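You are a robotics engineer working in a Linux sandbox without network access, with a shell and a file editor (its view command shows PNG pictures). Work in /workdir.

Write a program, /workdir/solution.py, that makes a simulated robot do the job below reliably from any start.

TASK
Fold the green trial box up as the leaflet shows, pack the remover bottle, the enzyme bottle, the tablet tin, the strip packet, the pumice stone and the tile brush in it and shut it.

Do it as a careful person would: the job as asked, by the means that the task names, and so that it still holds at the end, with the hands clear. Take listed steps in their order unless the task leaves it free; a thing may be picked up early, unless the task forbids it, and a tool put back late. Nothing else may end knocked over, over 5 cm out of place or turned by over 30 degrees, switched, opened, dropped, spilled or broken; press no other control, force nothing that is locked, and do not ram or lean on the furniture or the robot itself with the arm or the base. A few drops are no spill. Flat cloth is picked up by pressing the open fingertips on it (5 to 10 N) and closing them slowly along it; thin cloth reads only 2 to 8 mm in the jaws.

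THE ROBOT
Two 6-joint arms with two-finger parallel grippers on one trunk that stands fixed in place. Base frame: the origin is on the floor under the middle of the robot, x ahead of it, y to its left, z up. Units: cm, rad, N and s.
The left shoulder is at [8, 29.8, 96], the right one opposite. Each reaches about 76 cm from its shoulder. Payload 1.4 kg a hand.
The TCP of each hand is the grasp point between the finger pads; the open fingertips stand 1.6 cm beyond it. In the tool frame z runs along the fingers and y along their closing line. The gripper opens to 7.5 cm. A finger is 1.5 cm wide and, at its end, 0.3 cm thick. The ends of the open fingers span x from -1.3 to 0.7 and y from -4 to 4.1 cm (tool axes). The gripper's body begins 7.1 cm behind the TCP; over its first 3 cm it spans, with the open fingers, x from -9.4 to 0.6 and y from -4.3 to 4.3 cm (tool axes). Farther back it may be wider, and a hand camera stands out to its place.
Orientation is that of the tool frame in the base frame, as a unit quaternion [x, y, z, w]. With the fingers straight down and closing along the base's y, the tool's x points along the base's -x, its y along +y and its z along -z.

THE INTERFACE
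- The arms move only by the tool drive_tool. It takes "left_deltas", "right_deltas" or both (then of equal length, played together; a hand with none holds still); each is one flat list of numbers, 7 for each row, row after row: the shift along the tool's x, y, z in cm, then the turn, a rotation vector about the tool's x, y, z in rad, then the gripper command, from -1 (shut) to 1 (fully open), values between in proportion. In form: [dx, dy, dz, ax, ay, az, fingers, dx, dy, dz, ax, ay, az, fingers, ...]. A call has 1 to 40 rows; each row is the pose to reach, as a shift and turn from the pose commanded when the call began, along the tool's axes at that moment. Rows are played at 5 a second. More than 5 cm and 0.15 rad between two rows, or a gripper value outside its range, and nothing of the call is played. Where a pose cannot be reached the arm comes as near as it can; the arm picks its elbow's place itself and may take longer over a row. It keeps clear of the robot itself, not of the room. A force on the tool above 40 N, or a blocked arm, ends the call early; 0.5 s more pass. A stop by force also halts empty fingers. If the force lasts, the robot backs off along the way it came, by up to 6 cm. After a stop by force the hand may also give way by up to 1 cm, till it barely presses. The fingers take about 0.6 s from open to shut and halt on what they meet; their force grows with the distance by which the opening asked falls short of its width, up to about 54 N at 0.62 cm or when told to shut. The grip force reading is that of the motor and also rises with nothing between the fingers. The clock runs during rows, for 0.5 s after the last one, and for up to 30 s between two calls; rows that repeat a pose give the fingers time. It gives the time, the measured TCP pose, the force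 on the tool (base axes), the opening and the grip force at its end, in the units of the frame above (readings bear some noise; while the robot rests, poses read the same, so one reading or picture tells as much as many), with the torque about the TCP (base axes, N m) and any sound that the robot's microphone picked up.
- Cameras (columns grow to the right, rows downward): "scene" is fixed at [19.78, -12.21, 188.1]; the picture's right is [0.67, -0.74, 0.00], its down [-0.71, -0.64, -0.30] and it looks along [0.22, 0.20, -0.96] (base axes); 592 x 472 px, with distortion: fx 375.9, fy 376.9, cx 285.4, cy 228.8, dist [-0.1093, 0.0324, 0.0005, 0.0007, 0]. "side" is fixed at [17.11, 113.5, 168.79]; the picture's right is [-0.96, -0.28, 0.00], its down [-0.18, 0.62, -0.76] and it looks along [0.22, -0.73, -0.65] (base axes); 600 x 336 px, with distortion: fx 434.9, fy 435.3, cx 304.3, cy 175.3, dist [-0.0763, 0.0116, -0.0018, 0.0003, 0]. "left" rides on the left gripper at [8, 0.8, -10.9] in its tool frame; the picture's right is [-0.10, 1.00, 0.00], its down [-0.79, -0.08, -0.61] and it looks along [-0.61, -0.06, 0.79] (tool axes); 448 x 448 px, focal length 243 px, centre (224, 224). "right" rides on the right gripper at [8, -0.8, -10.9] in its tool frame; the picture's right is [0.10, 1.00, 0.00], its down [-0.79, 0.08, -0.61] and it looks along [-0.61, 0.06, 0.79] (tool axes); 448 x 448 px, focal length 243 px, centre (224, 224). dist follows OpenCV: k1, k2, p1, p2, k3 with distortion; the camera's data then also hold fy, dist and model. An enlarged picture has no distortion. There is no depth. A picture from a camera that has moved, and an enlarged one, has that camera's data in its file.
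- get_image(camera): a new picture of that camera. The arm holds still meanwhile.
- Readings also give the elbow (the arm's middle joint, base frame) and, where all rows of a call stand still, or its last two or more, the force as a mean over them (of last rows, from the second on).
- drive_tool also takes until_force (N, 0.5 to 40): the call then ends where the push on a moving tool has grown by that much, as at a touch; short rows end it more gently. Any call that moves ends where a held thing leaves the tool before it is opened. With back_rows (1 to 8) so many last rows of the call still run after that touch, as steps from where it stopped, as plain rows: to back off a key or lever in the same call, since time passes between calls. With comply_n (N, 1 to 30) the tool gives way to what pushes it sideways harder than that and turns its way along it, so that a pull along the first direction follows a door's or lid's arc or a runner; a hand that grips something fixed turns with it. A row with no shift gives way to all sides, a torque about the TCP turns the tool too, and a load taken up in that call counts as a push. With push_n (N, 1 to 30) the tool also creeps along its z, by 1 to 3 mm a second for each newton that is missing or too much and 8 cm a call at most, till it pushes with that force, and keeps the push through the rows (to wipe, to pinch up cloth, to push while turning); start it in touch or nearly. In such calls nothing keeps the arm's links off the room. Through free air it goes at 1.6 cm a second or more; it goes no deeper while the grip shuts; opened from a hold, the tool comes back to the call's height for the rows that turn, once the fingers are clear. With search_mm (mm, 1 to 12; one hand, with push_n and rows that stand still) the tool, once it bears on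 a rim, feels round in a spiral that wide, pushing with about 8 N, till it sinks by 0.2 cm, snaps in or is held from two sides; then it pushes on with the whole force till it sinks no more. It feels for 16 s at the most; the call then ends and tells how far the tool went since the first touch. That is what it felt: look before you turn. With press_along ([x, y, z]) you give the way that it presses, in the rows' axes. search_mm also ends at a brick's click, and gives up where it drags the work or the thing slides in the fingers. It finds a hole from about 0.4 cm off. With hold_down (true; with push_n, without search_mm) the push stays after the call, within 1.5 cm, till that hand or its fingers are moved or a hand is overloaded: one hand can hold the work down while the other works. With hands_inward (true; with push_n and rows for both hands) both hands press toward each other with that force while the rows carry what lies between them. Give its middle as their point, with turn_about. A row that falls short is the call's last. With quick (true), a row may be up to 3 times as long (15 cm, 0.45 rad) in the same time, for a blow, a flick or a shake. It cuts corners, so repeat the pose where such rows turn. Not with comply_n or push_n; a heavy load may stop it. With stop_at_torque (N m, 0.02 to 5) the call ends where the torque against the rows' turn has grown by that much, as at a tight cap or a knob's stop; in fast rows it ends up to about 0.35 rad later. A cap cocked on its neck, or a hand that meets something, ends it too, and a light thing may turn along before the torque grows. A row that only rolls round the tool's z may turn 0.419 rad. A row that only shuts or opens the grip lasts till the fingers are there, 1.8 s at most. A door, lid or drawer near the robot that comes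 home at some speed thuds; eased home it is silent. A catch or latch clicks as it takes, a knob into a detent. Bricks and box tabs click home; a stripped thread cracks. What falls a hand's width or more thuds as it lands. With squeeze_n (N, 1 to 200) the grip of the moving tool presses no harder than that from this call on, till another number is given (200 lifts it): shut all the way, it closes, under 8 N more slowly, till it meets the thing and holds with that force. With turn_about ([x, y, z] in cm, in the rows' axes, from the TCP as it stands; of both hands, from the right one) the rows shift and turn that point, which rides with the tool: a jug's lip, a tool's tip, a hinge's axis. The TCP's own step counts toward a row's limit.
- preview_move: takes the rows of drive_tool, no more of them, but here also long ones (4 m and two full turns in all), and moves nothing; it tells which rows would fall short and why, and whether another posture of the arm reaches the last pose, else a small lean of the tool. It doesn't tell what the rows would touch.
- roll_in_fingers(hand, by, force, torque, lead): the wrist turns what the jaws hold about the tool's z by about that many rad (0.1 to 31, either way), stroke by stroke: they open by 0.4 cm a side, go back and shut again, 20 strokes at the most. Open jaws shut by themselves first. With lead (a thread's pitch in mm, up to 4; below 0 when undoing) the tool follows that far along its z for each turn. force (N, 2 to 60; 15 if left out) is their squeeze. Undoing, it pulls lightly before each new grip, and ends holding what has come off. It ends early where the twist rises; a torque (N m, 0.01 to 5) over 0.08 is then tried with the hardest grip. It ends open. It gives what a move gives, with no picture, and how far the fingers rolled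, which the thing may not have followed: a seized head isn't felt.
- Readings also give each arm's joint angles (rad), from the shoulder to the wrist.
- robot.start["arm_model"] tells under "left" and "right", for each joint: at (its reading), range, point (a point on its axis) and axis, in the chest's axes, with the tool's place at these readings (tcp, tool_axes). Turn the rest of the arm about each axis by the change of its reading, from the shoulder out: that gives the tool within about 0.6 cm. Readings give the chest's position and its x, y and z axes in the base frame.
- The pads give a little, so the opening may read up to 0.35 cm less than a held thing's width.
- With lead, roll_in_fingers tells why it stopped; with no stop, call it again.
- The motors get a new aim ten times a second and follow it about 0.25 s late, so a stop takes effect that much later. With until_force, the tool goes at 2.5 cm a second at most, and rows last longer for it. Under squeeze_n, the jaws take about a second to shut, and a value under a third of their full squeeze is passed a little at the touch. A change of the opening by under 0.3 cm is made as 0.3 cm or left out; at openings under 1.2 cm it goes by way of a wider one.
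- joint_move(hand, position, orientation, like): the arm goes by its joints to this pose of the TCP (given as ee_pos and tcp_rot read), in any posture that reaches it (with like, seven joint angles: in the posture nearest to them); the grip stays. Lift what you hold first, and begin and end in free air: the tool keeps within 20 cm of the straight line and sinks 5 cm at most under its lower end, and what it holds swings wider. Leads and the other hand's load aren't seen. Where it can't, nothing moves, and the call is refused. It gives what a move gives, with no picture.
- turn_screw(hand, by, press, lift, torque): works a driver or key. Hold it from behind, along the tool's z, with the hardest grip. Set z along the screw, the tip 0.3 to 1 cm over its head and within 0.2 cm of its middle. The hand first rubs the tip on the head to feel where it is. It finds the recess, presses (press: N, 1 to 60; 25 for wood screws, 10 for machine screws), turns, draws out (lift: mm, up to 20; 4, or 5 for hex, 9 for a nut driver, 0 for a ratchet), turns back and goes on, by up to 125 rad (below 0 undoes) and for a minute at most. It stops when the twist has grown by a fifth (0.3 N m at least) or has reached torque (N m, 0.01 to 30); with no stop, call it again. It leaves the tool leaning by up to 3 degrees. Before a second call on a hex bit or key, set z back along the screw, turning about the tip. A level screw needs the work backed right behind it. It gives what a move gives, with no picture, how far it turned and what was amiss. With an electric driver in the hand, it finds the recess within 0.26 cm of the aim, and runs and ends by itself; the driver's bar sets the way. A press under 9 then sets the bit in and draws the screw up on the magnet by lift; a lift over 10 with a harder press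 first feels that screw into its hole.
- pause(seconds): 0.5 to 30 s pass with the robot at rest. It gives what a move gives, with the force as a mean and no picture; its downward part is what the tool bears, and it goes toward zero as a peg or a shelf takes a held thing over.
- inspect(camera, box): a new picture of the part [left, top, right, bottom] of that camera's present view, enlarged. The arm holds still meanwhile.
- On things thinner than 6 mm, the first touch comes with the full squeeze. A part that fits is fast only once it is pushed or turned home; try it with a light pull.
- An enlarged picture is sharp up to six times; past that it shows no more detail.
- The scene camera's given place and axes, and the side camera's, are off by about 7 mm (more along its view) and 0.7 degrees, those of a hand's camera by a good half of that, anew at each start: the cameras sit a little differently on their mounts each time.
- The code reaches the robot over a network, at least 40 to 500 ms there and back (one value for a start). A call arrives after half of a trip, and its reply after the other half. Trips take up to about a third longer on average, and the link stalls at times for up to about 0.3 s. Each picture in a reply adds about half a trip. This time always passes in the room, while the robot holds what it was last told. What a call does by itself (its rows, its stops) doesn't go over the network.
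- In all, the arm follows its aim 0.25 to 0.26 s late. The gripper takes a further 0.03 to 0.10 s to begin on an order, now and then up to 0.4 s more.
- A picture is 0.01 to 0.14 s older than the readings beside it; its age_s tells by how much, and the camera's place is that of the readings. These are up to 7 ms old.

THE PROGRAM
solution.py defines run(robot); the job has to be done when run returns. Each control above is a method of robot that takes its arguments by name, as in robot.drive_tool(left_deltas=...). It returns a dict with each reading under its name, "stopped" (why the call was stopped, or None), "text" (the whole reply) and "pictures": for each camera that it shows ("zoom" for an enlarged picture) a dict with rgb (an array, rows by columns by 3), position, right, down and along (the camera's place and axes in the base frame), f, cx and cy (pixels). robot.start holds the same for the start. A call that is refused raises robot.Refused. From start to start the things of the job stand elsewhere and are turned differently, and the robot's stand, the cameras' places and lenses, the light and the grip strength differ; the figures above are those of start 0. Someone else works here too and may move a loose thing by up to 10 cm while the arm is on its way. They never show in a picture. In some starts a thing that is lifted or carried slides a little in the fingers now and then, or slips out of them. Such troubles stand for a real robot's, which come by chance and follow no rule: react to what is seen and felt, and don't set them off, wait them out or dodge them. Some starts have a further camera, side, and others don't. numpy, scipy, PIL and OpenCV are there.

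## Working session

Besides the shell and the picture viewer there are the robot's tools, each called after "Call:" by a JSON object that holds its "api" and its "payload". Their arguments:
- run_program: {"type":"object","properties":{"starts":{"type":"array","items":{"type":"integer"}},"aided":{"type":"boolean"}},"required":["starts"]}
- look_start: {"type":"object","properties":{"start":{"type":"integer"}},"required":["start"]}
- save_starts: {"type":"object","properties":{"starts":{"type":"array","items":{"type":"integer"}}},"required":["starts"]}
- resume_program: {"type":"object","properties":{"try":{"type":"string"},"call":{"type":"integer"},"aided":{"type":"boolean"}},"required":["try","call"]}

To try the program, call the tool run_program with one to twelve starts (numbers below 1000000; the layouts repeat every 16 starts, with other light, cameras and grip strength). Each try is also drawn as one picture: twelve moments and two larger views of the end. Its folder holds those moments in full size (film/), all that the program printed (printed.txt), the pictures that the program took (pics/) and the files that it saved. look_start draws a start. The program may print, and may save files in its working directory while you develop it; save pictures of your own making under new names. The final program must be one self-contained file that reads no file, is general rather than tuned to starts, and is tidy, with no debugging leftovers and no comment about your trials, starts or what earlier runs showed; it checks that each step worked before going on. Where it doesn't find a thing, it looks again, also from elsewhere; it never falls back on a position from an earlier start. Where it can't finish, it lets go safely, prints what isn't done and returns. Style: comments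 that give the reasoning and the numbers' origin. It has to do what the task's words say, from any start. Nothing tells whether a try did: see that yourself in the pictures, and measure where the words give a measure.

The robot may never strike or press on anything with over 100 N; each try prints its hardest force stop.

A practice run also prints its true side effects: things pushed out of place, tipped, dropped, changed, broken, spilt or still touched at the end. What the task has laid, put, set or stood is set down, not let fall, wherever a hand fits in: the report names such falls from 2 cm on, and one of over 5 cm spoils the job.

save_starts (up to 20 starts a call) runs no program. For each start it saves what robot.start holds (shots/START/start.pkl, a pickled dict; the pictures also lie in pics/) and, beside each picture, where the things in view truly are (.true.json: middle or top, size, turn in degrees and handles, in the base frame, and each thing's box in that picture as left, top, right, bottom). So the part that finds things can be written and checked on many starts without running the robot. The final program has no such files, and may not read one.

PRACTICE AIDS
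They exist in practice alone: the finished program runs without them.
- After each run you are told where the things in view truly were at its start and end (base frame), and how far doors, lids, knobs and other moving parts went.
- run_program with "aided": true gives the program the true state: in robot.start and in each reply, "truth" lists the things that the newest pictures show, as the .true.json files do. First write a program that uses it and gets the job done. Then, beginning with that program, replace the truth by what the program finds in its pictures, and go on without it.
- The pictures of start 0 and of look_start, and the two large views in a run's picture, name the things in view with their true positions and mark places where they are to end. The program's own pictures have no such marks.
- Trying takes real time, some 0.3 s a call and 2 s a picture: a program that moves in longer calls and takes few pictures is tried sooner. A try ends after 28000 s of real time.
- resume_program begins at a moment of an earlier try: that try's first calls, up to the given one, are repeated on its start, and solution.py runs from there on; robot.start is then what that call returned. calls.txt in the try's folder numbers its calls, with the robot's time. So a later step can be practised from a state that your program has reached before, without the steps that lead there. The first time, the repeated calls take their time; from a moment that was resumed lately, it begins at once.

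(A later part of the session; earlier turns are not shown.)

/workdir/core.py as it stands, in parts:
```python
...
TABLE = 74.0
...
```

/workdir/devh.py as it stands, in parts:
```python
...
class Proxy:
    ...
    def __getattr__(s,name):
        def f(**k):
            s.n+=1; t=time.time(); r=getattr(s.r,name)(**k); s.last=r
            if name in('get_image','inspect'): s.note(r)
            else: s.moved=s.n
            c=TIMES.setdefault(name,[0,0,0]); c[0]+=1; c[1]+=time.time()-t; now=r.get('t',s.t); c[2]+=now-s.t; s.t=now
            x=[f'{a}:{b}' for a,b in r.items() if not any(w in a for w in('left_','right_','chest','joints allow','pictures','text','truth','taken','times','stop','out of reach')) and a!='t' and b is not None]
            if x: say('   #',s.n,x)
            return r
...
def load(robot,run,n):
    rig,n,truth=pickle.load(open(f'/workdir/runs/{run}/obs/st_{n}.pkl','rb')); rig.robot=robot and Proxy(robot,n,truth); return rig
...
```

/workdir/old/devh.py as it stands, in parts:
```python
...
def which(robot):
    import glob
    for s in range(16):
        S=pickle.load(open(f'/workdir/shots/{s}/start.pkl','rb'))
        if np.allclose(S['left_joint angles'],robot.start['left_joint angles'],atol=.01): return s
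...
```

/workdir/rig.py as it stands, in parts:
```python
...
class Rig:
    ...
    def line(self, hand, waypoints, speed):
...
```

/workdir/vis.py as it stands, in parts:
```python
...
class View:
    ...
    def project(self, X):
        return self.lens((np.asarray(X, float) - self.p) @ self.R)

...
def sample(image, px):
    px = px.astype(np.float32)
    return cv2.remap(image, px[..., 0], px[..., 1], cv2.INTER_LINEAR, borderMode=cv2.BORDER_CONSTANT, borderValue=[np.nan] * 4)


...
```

```bash
cd /workdir; f() { awk "/^STEP fold the $2 @/{p=1} /^STEP (==|move|roll)/{p=0} p" runs/067_start$1/log.txt | grep -E "STEP|^front|^side|down|pried|under|  up|hold " | sed -E 's/ (f|n)(BE|FE)=-?[0-9]+//g; s/ far=[-0-9]+//; s/  +/ /g; s/\[[0-9]+\] //; s/STEP fold the//' | tr -d '\n' | sed 's/ front @/\n@/g; s/ near @/\n@/g' | cut -c1-$3; echo; }; for s in 15 8 11; do echo "== $s"; f $s front 420 | head -4; done; for s in 10 9; do echo "== $s"; f $s near 900 | head -3; done
```

```text
== 15

@228 t557 16:01front [ 2.5 -20.29 0. ] [-1. 0. -0.] [ 0. 0.71 -0.71] down [-0.18 0.03 -0.26] level 0.0 pried: front=1 down [-0.04 0.04 -0.02] level -0.26 pried: front=-0 near=87 under [ 0.82 -3.43 0.27] [ 2.6 -13.9 1.72]Trouble while trying to fold the front: the finger didn't get under the frontTROUBLE the finger didn't get under the front
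@244 t606 16:03 hold left [0. 4. 0.] [-0.33 0.28 0.07] [-1.28 7.52 25.58]front [ 2.5 -20.29 0. ] [-1. 0. -0.] [ 0. 0.71 -0.71] down [-0.2 -0.01 -0.3 ] level 0.0 pried: front=1 down [-0.1 -0.1 -0.04] level -0.3 pried: front=-0 under [ 0.81 -3.52 0.19] [ 3.09 -14.24 1.22]Trouble while trying to fold the front: the finger didn't get under the frontTROUBLE the finger didn't get under the front
@262 t662 16:04 hold left [0. 4. 0.] [-0.49 0.18 0.03] [-0.76 7. 24.05]front [ 2.5 -20.29 0. ] [-1. 0. -0.] [ 0. 0.71 -0.71] down [ 0.04 -0.02 -0.26] level 0.0 pried: front=1 down [-0.05 0.11 -0.03] level -0.26 pried: front=-0 under [ 0.85 -3.55 0.26] [ 2.47 -14.13 1.55]Trouble while trying to fold the front: the finger didn't get under the frontTROUBLE the finger didn't get under the front
== 8

@241 t531 16:01front [ 2.5 -20.29 0. ] [-1. 0. -0.] [ 0. 0.71 -0.71] down [-0.11 -0.07 -0.21] level 0.0 pried: front=1 near=90 down [-0.04 0.07 0.02] level -0.21 pried: front=0 near=90 under [ 0.62 -3.24 0.25] [ 1.77 -14.04 1.48]Trouble while trying to fold the front: the finger didn't get under the frontTROUBLE the finger didn't get under the front
@257 t577 16:03 hold left [0. 4. 0.] [-0.55 0.06 -0.23] [-0.4 6.09 21.31]front [ 2.5 -20.29 0. ] [-1. 0. -0.] [ 0. 0.71 -0.71] down [-0.02 -0.12 -0.22] level 0.0 pried: front=1 near=90 down [-0.27 -0.01 -0.02] level -0.22 pried: front=0 near=90 under [ 0.17 -3.25 0.2 ] [ 1.71 -14.51 2.27]Trouble while trying to fold the front: the finger didn't get under the frontTROUBLE the finger didn't get under the front
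@275 t630 16:04 hold left [0. 4. 0.] [-0.35 0.15 -0.21] [ 0.34 6.81 22.75]front [ 2.5 -20.29 0. ] [-1. 0. -0.] [ 0. 0.71 -0.71] down [-0.08 -0.01 -0.19] level 0.0 pried: front=0 near=90 down [-0.09 0.09 -0.03] level -0.19 pried: front=0 near=90 under [ 0.5 -3.29 0.24] [ 1.68 -14.41 1.78]Trouble while trying to fold the front: the finger didn't get under the frontTROUBLE the finger didn't get under the front
== 11

@227 t554 16:02front [ -2.5 -20.29 0. ] [-1. 0. -0.] [ 0. 0.71 -0.71] down [-0.52 -0.13 0.36] level 0.0 pried: front=1 near=91 down [-0.44 0.06 0.05] level 0.36 pried: front=0 near=91 under [ 0.26 -3.52 0.17] [ 1.27 -16.53 4.1 ]Trouble while trying to fold the front: the finger didn't get under the frontTROUBLE the finger didn't get under the front
@243 t604 16:03 hold left [0. 4. 0.] [-0.44 0.06 -0.21] [-0.18 6.96 22.53]front [ -2.5 -20.29 0. ] [-1. 0. -0.] [ 0. 0.71 -0.71] down [-0.29 -0.16 0.37] level 0.0 pried: front=1 down [-0.29 0.05 0.08] level 0.37 pried: near=91 under [-0.5 -3.93 0.17] [ 0.08 -18.31 5.28]Trouble while trying to fold the front: the finger didn't get under the frontTROUBLE the finger didn't get under the front
@261 t660 16:05 hold left [0. 4. 0.] [-0.41 0.11 -0.19] [-0.23 6.73 22.45]front [ -2.5 -20.29 0. ] [-1. 0. -0.] [ 0. 0.71 -0.71] down [-0.43 -0.06 0.37] level 0.0 pried: front=0 down [-0.3 0.05 0.05] level 0.37 pried: near=91 under [-0.34 -3.88 0.21] [ 0.19 -17.79 4.57]Trouble while trying to fold the front: the finger didn't get under the frontTROUBLE the finger didn't get under the front
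== 10

@128 t281 15:53side right [-10.15 -7. -0. ] [ 0.14 -0.74 -0.65] [ 0.15 0.67 -0.73] hold left [2. 6. 0.] [-1.24 0.18 -0.24] [ 5.96 0.28 23.21] down [-0.69 -0.13 1.16] level 0.0 down [0.13 0.17 1.41] level 1.0 pried: front=0 near=0 down [-0.36 -0.19 -0.41] level 2.0 pried: front=0 near=0 down [-0.4 -0.14 -0.02] level 1.59 pried: front=-0 near=0 down [-0.62 -0.4 -0.76] level 1.57 down [-0.11 0.03 -0.58] level 0.81 pried: front=-0 near=0 down [-0.32 -0.36 1.56] level 0.23 pried: front=-0 near=0 down [-0.28 -0.21 0.65] level 1.23 pried: front=-0 near=0
@184 t396 15:57side right [-10.15 -7. -0. ] [ 0.14 -0.74 -0.65] [ 0.15 0.67 -0.73] hold left [2. 6. 0.] [-1.05 0.38 -0.2 ] [ 7.27 1.17 23.39] down [-0.72 -0.42 1.39] level 0.0 down [0.28 0.13 1.54] level 1.0 pried: front=0 near=0 down [-0.28 -0.13 -0.11] level 2.0 pried: front=0 near=0 down [-0.39 -0.25 0.34] level 1.89 pried: front=0 near=0 down [-0.53 -0.46 -0.74] level 2.23 down [ 0.03 0.19 -0.36] level 1.49 pried: front=0 near=0 down [-0.43 -0.37 1.18] level 1.13 pried: front=0 near=0 down [-0.24 -0.2 0.01] level 2.13 pried: front=0 near=0
== 9

@100 t265 15:54side left [-10.15 0. 0. ] [ 0.14 0.74 -0.65] [ 0.15 -0.67 -0.73] hold right [ 6. -6. 0.] [-0.78 -0.3 -0.31] [ 7.47 0.17 22.81] down [-0.21 1.02 -1.31] level 0.0 down [-0.09 -0.06 -0.45] level -1.0 pried: front=0 near=-0 down [ 0.09 0.15 -0.07] level -1.45 pried: front=0 near=-0 down [ 0.17 0.16 -0.05] level -1.52 pried: front=0 near=-0 down [ 0.08 0.21 -0.03] level -1.57 pried: front=0 near=-0 down [0.11 0.15 0. ] level -1.6 pried: front=0 near=-0 down [ 0.21 0.23 -0.01] level -1.59 pried: front=0 near=-0
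@148 t397 15:58side left [-10.15 0. 0. ] [ 0.14 0.74 -0.65] [ 0.15 -0.67 -0.73] hold right [ 6. -6. 0.] [-0.81 -0.34 -0.38] [ 7.57 -0.34 23.48] down [-0.21 1.14 -1.3 ] level 0.0 down [-0.28 -0.18 -0.35] level -1.0 pried: front=0 near=1 down [ 0.04 0.24 -0.13] level -1.35 pried: front=0 near=2 down [ 0.09 0.19 -0.06] level -1.48 pried: front=0 near=2 down [ 0.14 0.23 -0.02] level -1.53 pried: front=0 near=3 down [ 0.1 0.2 -0.05] level -1.55 pried: front=0 near=4 down [0.11 0.12 0.06] level -1.6 pried: front=0 near=4
```

```bash
cd /workdir; for s in 9 12 14 15 2 4 5 6 10 11 8 3; do echo "$s $(grep -E '^CAL' runs/067_start$s/log.txt | sed -E 's/\[[^]]*\] \[/[/; s/ +/ /g' | python3 -c "
import sys,re
for l in sys.stdin:
    a=l.split('[')[0]; v=[float(x) for x in l.split('[')[1].strip(' ]\n').split()]; print(a[4:],' '.join('%.0f'%x for x in v[:9]),'|',' '.join('%.1f'%x for x in v[9:15]),end=' ;  ')")"; done; sed -n '/^STEP fold the near @128/,/Trouble/p' runs/067_start10/log.txt | grep -v "observe\|\] est" | cut -c1-260 | head -14;  sed -n '/^STEP fold the near @100/,/^STEP move/p' runs/067_start9/log.txt | grep -E "STEP|side|\] est|VISBAD|pried|engaged|observe" | cut -c1-150 | awk 'NR<7 || NR>52'
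```

```text
9 left 1.0  -18 29 4 57 -40 -29 -1 -23 1 | 1.2 0.7 -0.3 0.3 -0.4 -0.6 ;  right 1.0  6 4 15 6 2 57 3 -14 0 | 0.3 0.4 -0.4 0.7 -0.1 -0.7 ;  
12 left 1.0  8 37 -1 -17 4 17 -6 -23 -0 | -0.1 0.2 0.1 0.5 0.0 -0.7 ;  right 1.0  -2 45 -20 51 5 -44 8 -33 0 | 0.6 0.2 -0.8 0.2 0.1 0.2 ;  
14 left 0.99  1 18 11 3 11 -27 1 -27 -0 | 0.9 0.8 -0.5 0.2 -0.1 -0.4 ;  right 1.0  14 44 3 -5 14 -21 5 -30 1 | 1.0 1.0 -0.1 0.1 0.1 0.4 ;  
15 left 1.0  4 24 14 27 17 81 -7 -28 -0 | -0.0 1.1 -0.2 0.4 0.3 0.1 ;  right 1.0  9 27 1 -7 34 -40 4 -29 0 | -1.0 1.4 -0.5 0.1 0.1 -0.2 ;  
2 left 1.0  7 25 34 -2 -3 52 -2 -28 -0 | 2.0 1.0 0.1 -0.1 0.1 -0.0 ;  right 0.91  9 24 -1 11 20 50 1 -16 0 | 1.3 0.6 -0.1 0.3 0.3 -0.4 ;  
4 left 0.98  14 -3 30 -5 59 -42 -1 -10 -1 | -0.1 -1.6 -0.0 0.5 0.2 0.0 ;  right 0.99  1 22 18 28 -14 -32 -1 -18 0 | 0.7 -0.8 0.2 -0.5 0.4 0.8 ;  
5 left 1.0  14 46 -32 -32 20 -38 -1 -23 -1 | -1.5 -0.8 -0.0 0.2 0.3 -0.2 ;  right 1.0  6 32 -21 -17 8 -56 6 -15 0 | -0.8 -0.6 -0.3 -0.6 0.2 0.7 ;  
6 left 0.98  9 4 26 28 -29 55 1 -10 -0 | 2.1 1.8 -0.1 -0.1 -0.0 -0.5 ;  right 0.96  13 19 -7 0 36 -22 3 -15 1 | 0.5 1.3 -0.4 0.1 -0.0 -0.0 ;  
10 left 1.0  7 18 8 34 7 32 -1 -18 -0 | 1.1 0.8 -0.3 0.6 -0.2 -0.6 ;  right 1.0  3 20 -2 12 -11 18 -5 -23 0 | 0.3 0.4 -0.4 -0.0 0.1 0.1 ;  
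11 left 1.0  0 38 -14 29 -3 36 -5 -28 -0 | 0.2 0.7 -0.5 -0.1 -0.0 0.1 ;  right 1.0  -11 18 7 74 -4 40 2 -15 -0 | 1.4 0.6 0.3 0.4 -0.0 -0.6 ;  
8 left 1.0  7 30 8 7 30 2 1 -25 -0 | 0.3 -0.1 -0.1 0.8 -0.2 -0.8 ;  right 1.0  0 31 7 26 22 -75 2 -29 0 | 0.5 1.0 -0.3 -0.3 0.1 0.5 ;  
3 left 0.98  1 35 13 91 -5 9 -3 -31 -0 | 3.0 -0.2 -0.5 -0.0 0.3 0.2 ;  right 1.0  8 16 6 -45 3 35 -2 -11 0 | -0.2 -0.7 0.3 0.1 0.3 -0.6 ;  
STEP fold the near @128 t281 15:53
PLAN raise the near side -16.9 -0.2
side right [-10.15  -7.    -0.  ] [ 0.14 -0.74 -0.65] [ 0.15  0.67 -0.73]
  hold left [2. 6. 0.] [-1.24  0.18 -0.24] [ 5.96  0.28 23.21]
STOP None ["right hand out of reach, approached as far as the arm can: row 3 (row 3: the arm would meet the robot's body; short by 0.7 cm and 0.0 rad)"] [('left', array([ 5.8, -0.1, 25.4]), np.float64(7.1), np.float64(3.1)), ('right', array([ 0.5, -0.6,  0.6])
  down [-0.69 -0.13  1.16] level 0.0
  down [0.13 0.17 1.41] level 1.0
  [138] pried: far=86 fBE=-9 front=0 near=0
realign [ -0.08 -38.26  -1.58  26.93  -3.93  -1.09]
STOP None ["right hand out of reach, approached as far as the arm can: row 7 (row 7: the arm would meet the robot's body; short by 0.6 cm and 0.017 rad)"] [('left', array([ 6.2,  0.5, 24.9]), np.float64(7.5), np.float64(3.1)), ('right', array([ 1.1, -0.7,  1. 
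  down [-0.36 -0.19 -0.41] level 2.0
  [145] pried: far=86 fBE=-9 front=0 near=0
realign [ -6.08 -19.26   1.42  -6.07 -20.93  -3.09]
STOP None ["right hand out of reach, approached as far as the arm can: row 6 (row 6: the arm would meet the robot's body; short by 0.6 cm and 0.0 rad)"] [('left', array([ 5.4,  0.4, 25.4]), np.float64(7.5), np.float64(3.1)), ('right', array([ 0.5, -0.1,  0.9])
STEP fold the near @100 t265 15:54
PLAN raise the near side -7.7 1.1
side left [-10.15   0.     0.  ] [ 0.14  0.74 -0.65] [ 0.15 -0.67 -0.73]
  observe 0 ['scene', 'left'] 172 [1. 1.] [0.05 0.09] [] [-0.06 -0.07] 0.1
  [105 t282] est [40.01 -5.94] 9.5 {} err [-0.04 -0.04 -0.06] TRUE far=0 front=0 near=0
  [110] pried: far=0 front=0 near=-0
  observe 0 ['scene'] 167 [1.] [0.07 0.1 ] [4.55 6.33 1.1 ] [-0.01  0.03] -0.0
  [196 t528] est [39.71 -5.81] 8.9 {'near': 0, 'nBE': 3, 'nFE': 3} err [-0.02  0.1  -0.66] TRUE front=0
STEP fold the near @196 t528 16:02
PLAN raise the near side -8.5 0.7
side left [-10.15   0.     0.  ] [ 0.14  0.74 -0.65] [ 0.15 -0.67 -0.73]
  observe 0 ['scene', 'left'] 169 [1. 1.] [0.06 0.09] [] [-0.16 -0.02] -0.3
  [201 t545] est [39.55 -5.83] 8.6 {} err [-0.18  0.1  -0.95] TRUE far=0 front=0 near=4
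  [206] pried: far=0 front=0 near=8
  observe 0 ['scene', 'left'] 171 [1. 1.] [0.06 0.09] [3.07] [0.06 0.02] 0.1
  [209 t564] est [39.61 -5.81] 8.8 {'near': 5} err [-0.02  0.1  -0.83] TRUE far=0 front=0 near=8
  [212] pried: far=0 front=0 near=8
  observe 0 ['scene', 'left'] 171 [1. 1.] [0.06 0.09] [3.79] [-0.01 -0.  ] -0.0
  [215 t579] est [39.59 -5.81] 8.8 {'near': 7} err [-0.03  0.1  -0.83] TRUE far=0 front=0 near=8
  [218] pried: far=0 front=0 near=9
  observe 0 ['scene', 'left'] 172 [1. 1.] [0.06 0.09] [3.17] [-0.01 -0.02] -0.0
  [221 t594] est [39.58 -5.84] 8.7 {'near': 8} err [-0.05  0.08 -0.86] TRUE far=0 front=0 near=9
  [224] pried: far=0 front=0 near=10
  observe 0 ['scene', 'left'] 172 [1. 1.] [0.06 0.08] [3.82] [-0.03  0.02] -0.1
  [227 t609] est [39.55 -5.82] 8.7 {'near': 8} err [-0.07  0.1  -0.92] TRUE far=0 front=0 near=10
  [230] pried: far=0 front=0 near=21
  observe 0 ['scene', 'left'] 175 [1. 1.] [0.06 0.08] [2.79] [-0.01  0.  ] 0.0
  [234 t625] est [39.54 -5.82] 8.7 {'near': 13} err [-0.08  0.1  -0.91] TRUE far=0 front=0 near=21
  engaged 18 [-4.56  0.74  1.52] [-5.08 -1.35 -5.65]
  observe 0 ['scene', 'left', 'right'] 251 [1.   0.69 1.  ] [0.07 0.08] [58.34  0.69  4.25] [0.08 0.07] 0.1
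  [261 t679] VISBAD ['near back ear'] [39.63 -5.75] 8.8 {'near': 94, 'nBE': -24, 'nFE': -40} err [0.09 0.04 0.23] TRUE far=0 front=0 near=96 nBE=-44 n
STEP move the blank @261 t679 16:07
```

```bash
cd /workdir; for s in 9 12 14 15 2 4 5 6 10 11 8 3; do echo "$s: $(awk '/^STEP fold the (far|near|front) @/{printf "|%s ", $4; n=$4; p=1} /^STEP (==|move|roll|fold the [a-z]+ [a-z]+ ear)/{p=0} p&&/pried:/{if(match($0,n"=-?[0-9]+")) printf "%s ", substr($0,RSTART+length(n)+1,RLENGTH-length(n)-1); else printf "? "} p&&/  down /{gsub(/[][]/," "); if($4>0.5||$4<-0.5) printf "(z%.1f) ",$4}' runs/067_start$s/log.txt | cut -c1-230)"; done
```

```text
9: |near (z-1.3) -0 -0 -0 -0 -0 -0 |near (z-1.3) 1 2 2 3 4 4 |near (z-1.2) 8 8 9 10 21 |far 14 70 |front 1 1 |front 1 2 
12: |near 11 56 |far 11 70 |front 1 1 |front 1 1 |front 2 7 
14: |far 12 70 |near 14 |front 1 0 |front 1 7 
15: |near 8 50 |far 13 |front 1 -0 |front 1 -0 |front 1 -0 |front 1 0 |front 1 -0 
2: |far 11 46 |near 15 |front 1 3 
4: |far 11 50 |near 34 |front 1 0 |front 1 ? |front 1 ? 
5: |near 1 |near 8 50 |far 13 33 |front 0 ? |front -0 6 
6: |far 5 46 |near 0 13 |near |front 1 1 |front 1 3 
10: |far 18 |near (z1.2) (z1.4) 0 0 0 (z-0.8) (z-0.6) 0 (z1.6) 0 (z0.7) 0 |near (z1.4) (z1.5) 0 0 0 (z-0.7) 0 (z1.2) 0 0 |near (z2.0) 0 (z1.2) (z1.3) 0 0 (z-0.9) (z-0.8) 0 (z1.1) (z1.5) 0 (z-0.7) 0 |near (z1.8) 0 (z1.5) 0 (z0.8) (z1.1
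11: |near 16 |far 12 |front 1 0 |front 1 ? |front 0 ? |front 1 2 |front 2 6 
8: |near 14 |far 4 59 |front 1 0 |front 1 0 |front 0 0 |front 1 0 |front 1 0 
3: |far 7 49 |near 32 |front 1 2 |front 3 8 
```

```bash
cd /workdir; for s in 9 12 14 15 2 4 5 6 10 11 8 3; do echo "$s $(grep -E '^room|^first' runs/067_start$s/log.txt | sed -E 's/np.float(64|32)//g; s/array//g; s/ +/ /g' | tr '\n' ' ' | cut -c1-220)"; done; python3 - <<'E'
import sys,os; os.chdir('/tmp'); sys.path.insert(0,'/workdir')
from devh import *
ims=[]
for s in (9,10):
    S=pickle.load(open(f'/workdir/shots/{s}/start.pkl','rb'))
    for c in ('scene','side'):
        if c not in S['pictures']: continue
        v=View(S['pictures'][c]); P=np.dstack(np.meshgrid(np.arange(10,70,0.125),np.arange(-30,30,0.125),[TABLE],indexing='ij'))
        im=np.nan_to_num(sample(v.rgb,v.project(P)))[::-1,::-1,::-1].astype(np.uint8).copy()
        for x in range(15,70,5): cv2.line(im,(0,480-(x-10)*8),(14,480-(x-10)*8),(0,0,255)); cv2.putText(im,str(x),(16,484-(x-10)*8),0,.4,(0,0,255))
        ims.append(im)
cv2.imwrite('/workdir/v/m.png',np.hstack(ims))
E
```

```text
9 room [((1.65), ([71.5, -5.5]), (24.0)), ((1.69), ([72. , -7.5]), (22.0))] first -1 second at [39.28 1.27] 3 work [39.28 1.27] 
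12 room [((1.69), ([ 68.5, -19.5]), (24.0)), ((1.71), ([ 68. , -21.5]), (24.0))] first -1 second at [38.6 -0.45] 3 work [39.3 -0.45] 
14 room [((1.75), ([58., 10.]), (19.0)), ((1.4), ([58., 7.]), (15.0))] first 1 second at [42.95 1.1 ] 21 work [39.95 1.1 ] 
15 room [((1.58), ([ 68.5, -10. ]), (28.5)), ((1.69), ([68., -7.]), (28.5))] first -1 second at [38.49 1.33] 3 work [38.49 1.33] 
2 room [((1.68), ([63., 10.]), (15.0)), ((1.73), ([63.5, 9.5]), (15.5))] first 1 second at [43.25 0.91] 21 work [40.25 0.91] 
4 room [((1.62), ([56. , 7.5]), (14.0)), ((1.62), ([56.5, 9.5]), (19.5))] first 1 second at [39.57 -1.21] 21 work [38.87 -1.21] 
5 room [((1.62), ([73.5, 19.5]), (23.5)), ((1.4), ([73.5, 22. ]), (24.0))] first -1 second at [38.87 -0.91] 7 work [38.87 -0.91] 
6 room [((1.68), ([53., 4.]), (15.0)), ((1.35), ([53. , 2.5]), (19.0))] first 1 second at [38.7 1.49] 12 work [38. 1.49] 
10 room [((1.64), ([52.5, 3.5]), (16.0)), ((1.01), ([ 77., -10.]), (21.5))] first 1 second at [37.5 0.8] 12 work [37.5 0.8] 
11 room [((1.73), ([75.5, 11.5]), (29.0)), ((1.73), ([75.5, 9. ]), (29.0))] first -1 second at [39.28 0.05] 3 work [39.28 0.05] 
8 room [((1.57), ([64. , -4.5]), (24.5)), ((0.63), ([ 81.5, -20. ]), (23.5))] first -1 second at [39.3 0.1] 3 work [39.3 0.1] 
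3 room [((1.67), ([61.5, 10. ]), (19.0)), ((1.5), ([62. , 7.5]), (16.0))] first 1 second at [41.36 0.81] 21 work [39.86 0.81] 
```

View /workdir/v/m.png

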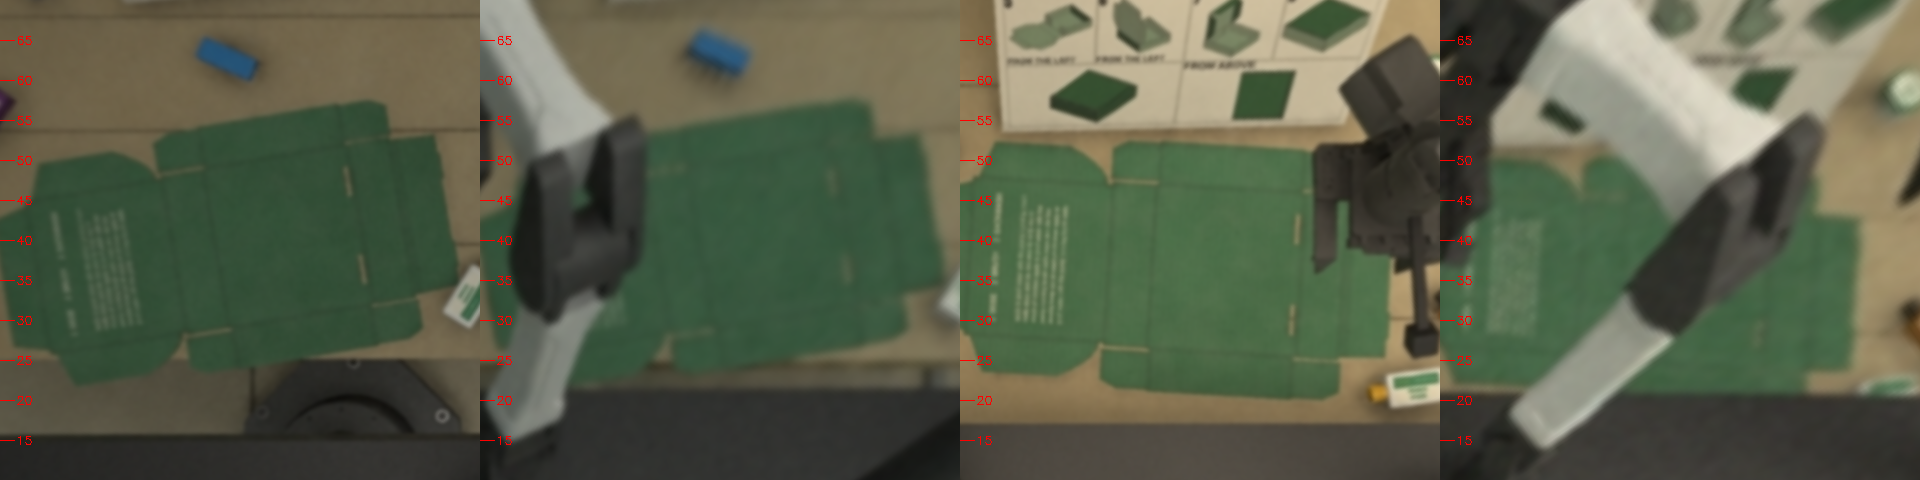

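```bash
cd /workdir && wc -l *.py
```

```text
    34 an.py
    37 body.py
    22 cal.py
    39 cal2.py
    36 cal3.py
   216 calib.py
   131 core.py
   103 dev.py
   110 devh.py
    47 dry.py
     9 ed.py
   352 fold.py
    11 fr.py
    15 geo.py
   134 job.py
    43 kin.py
   215 lid.py
    13 mont.py
    20 ol.py
    17 ov.py
   219 pack.py
    14 rect.py
   507 rig.py
     5 solution.py
    10 st.py
    95 things.py
    17 top.py
    19 tr.py
   258 vis.py
  2748 total
```

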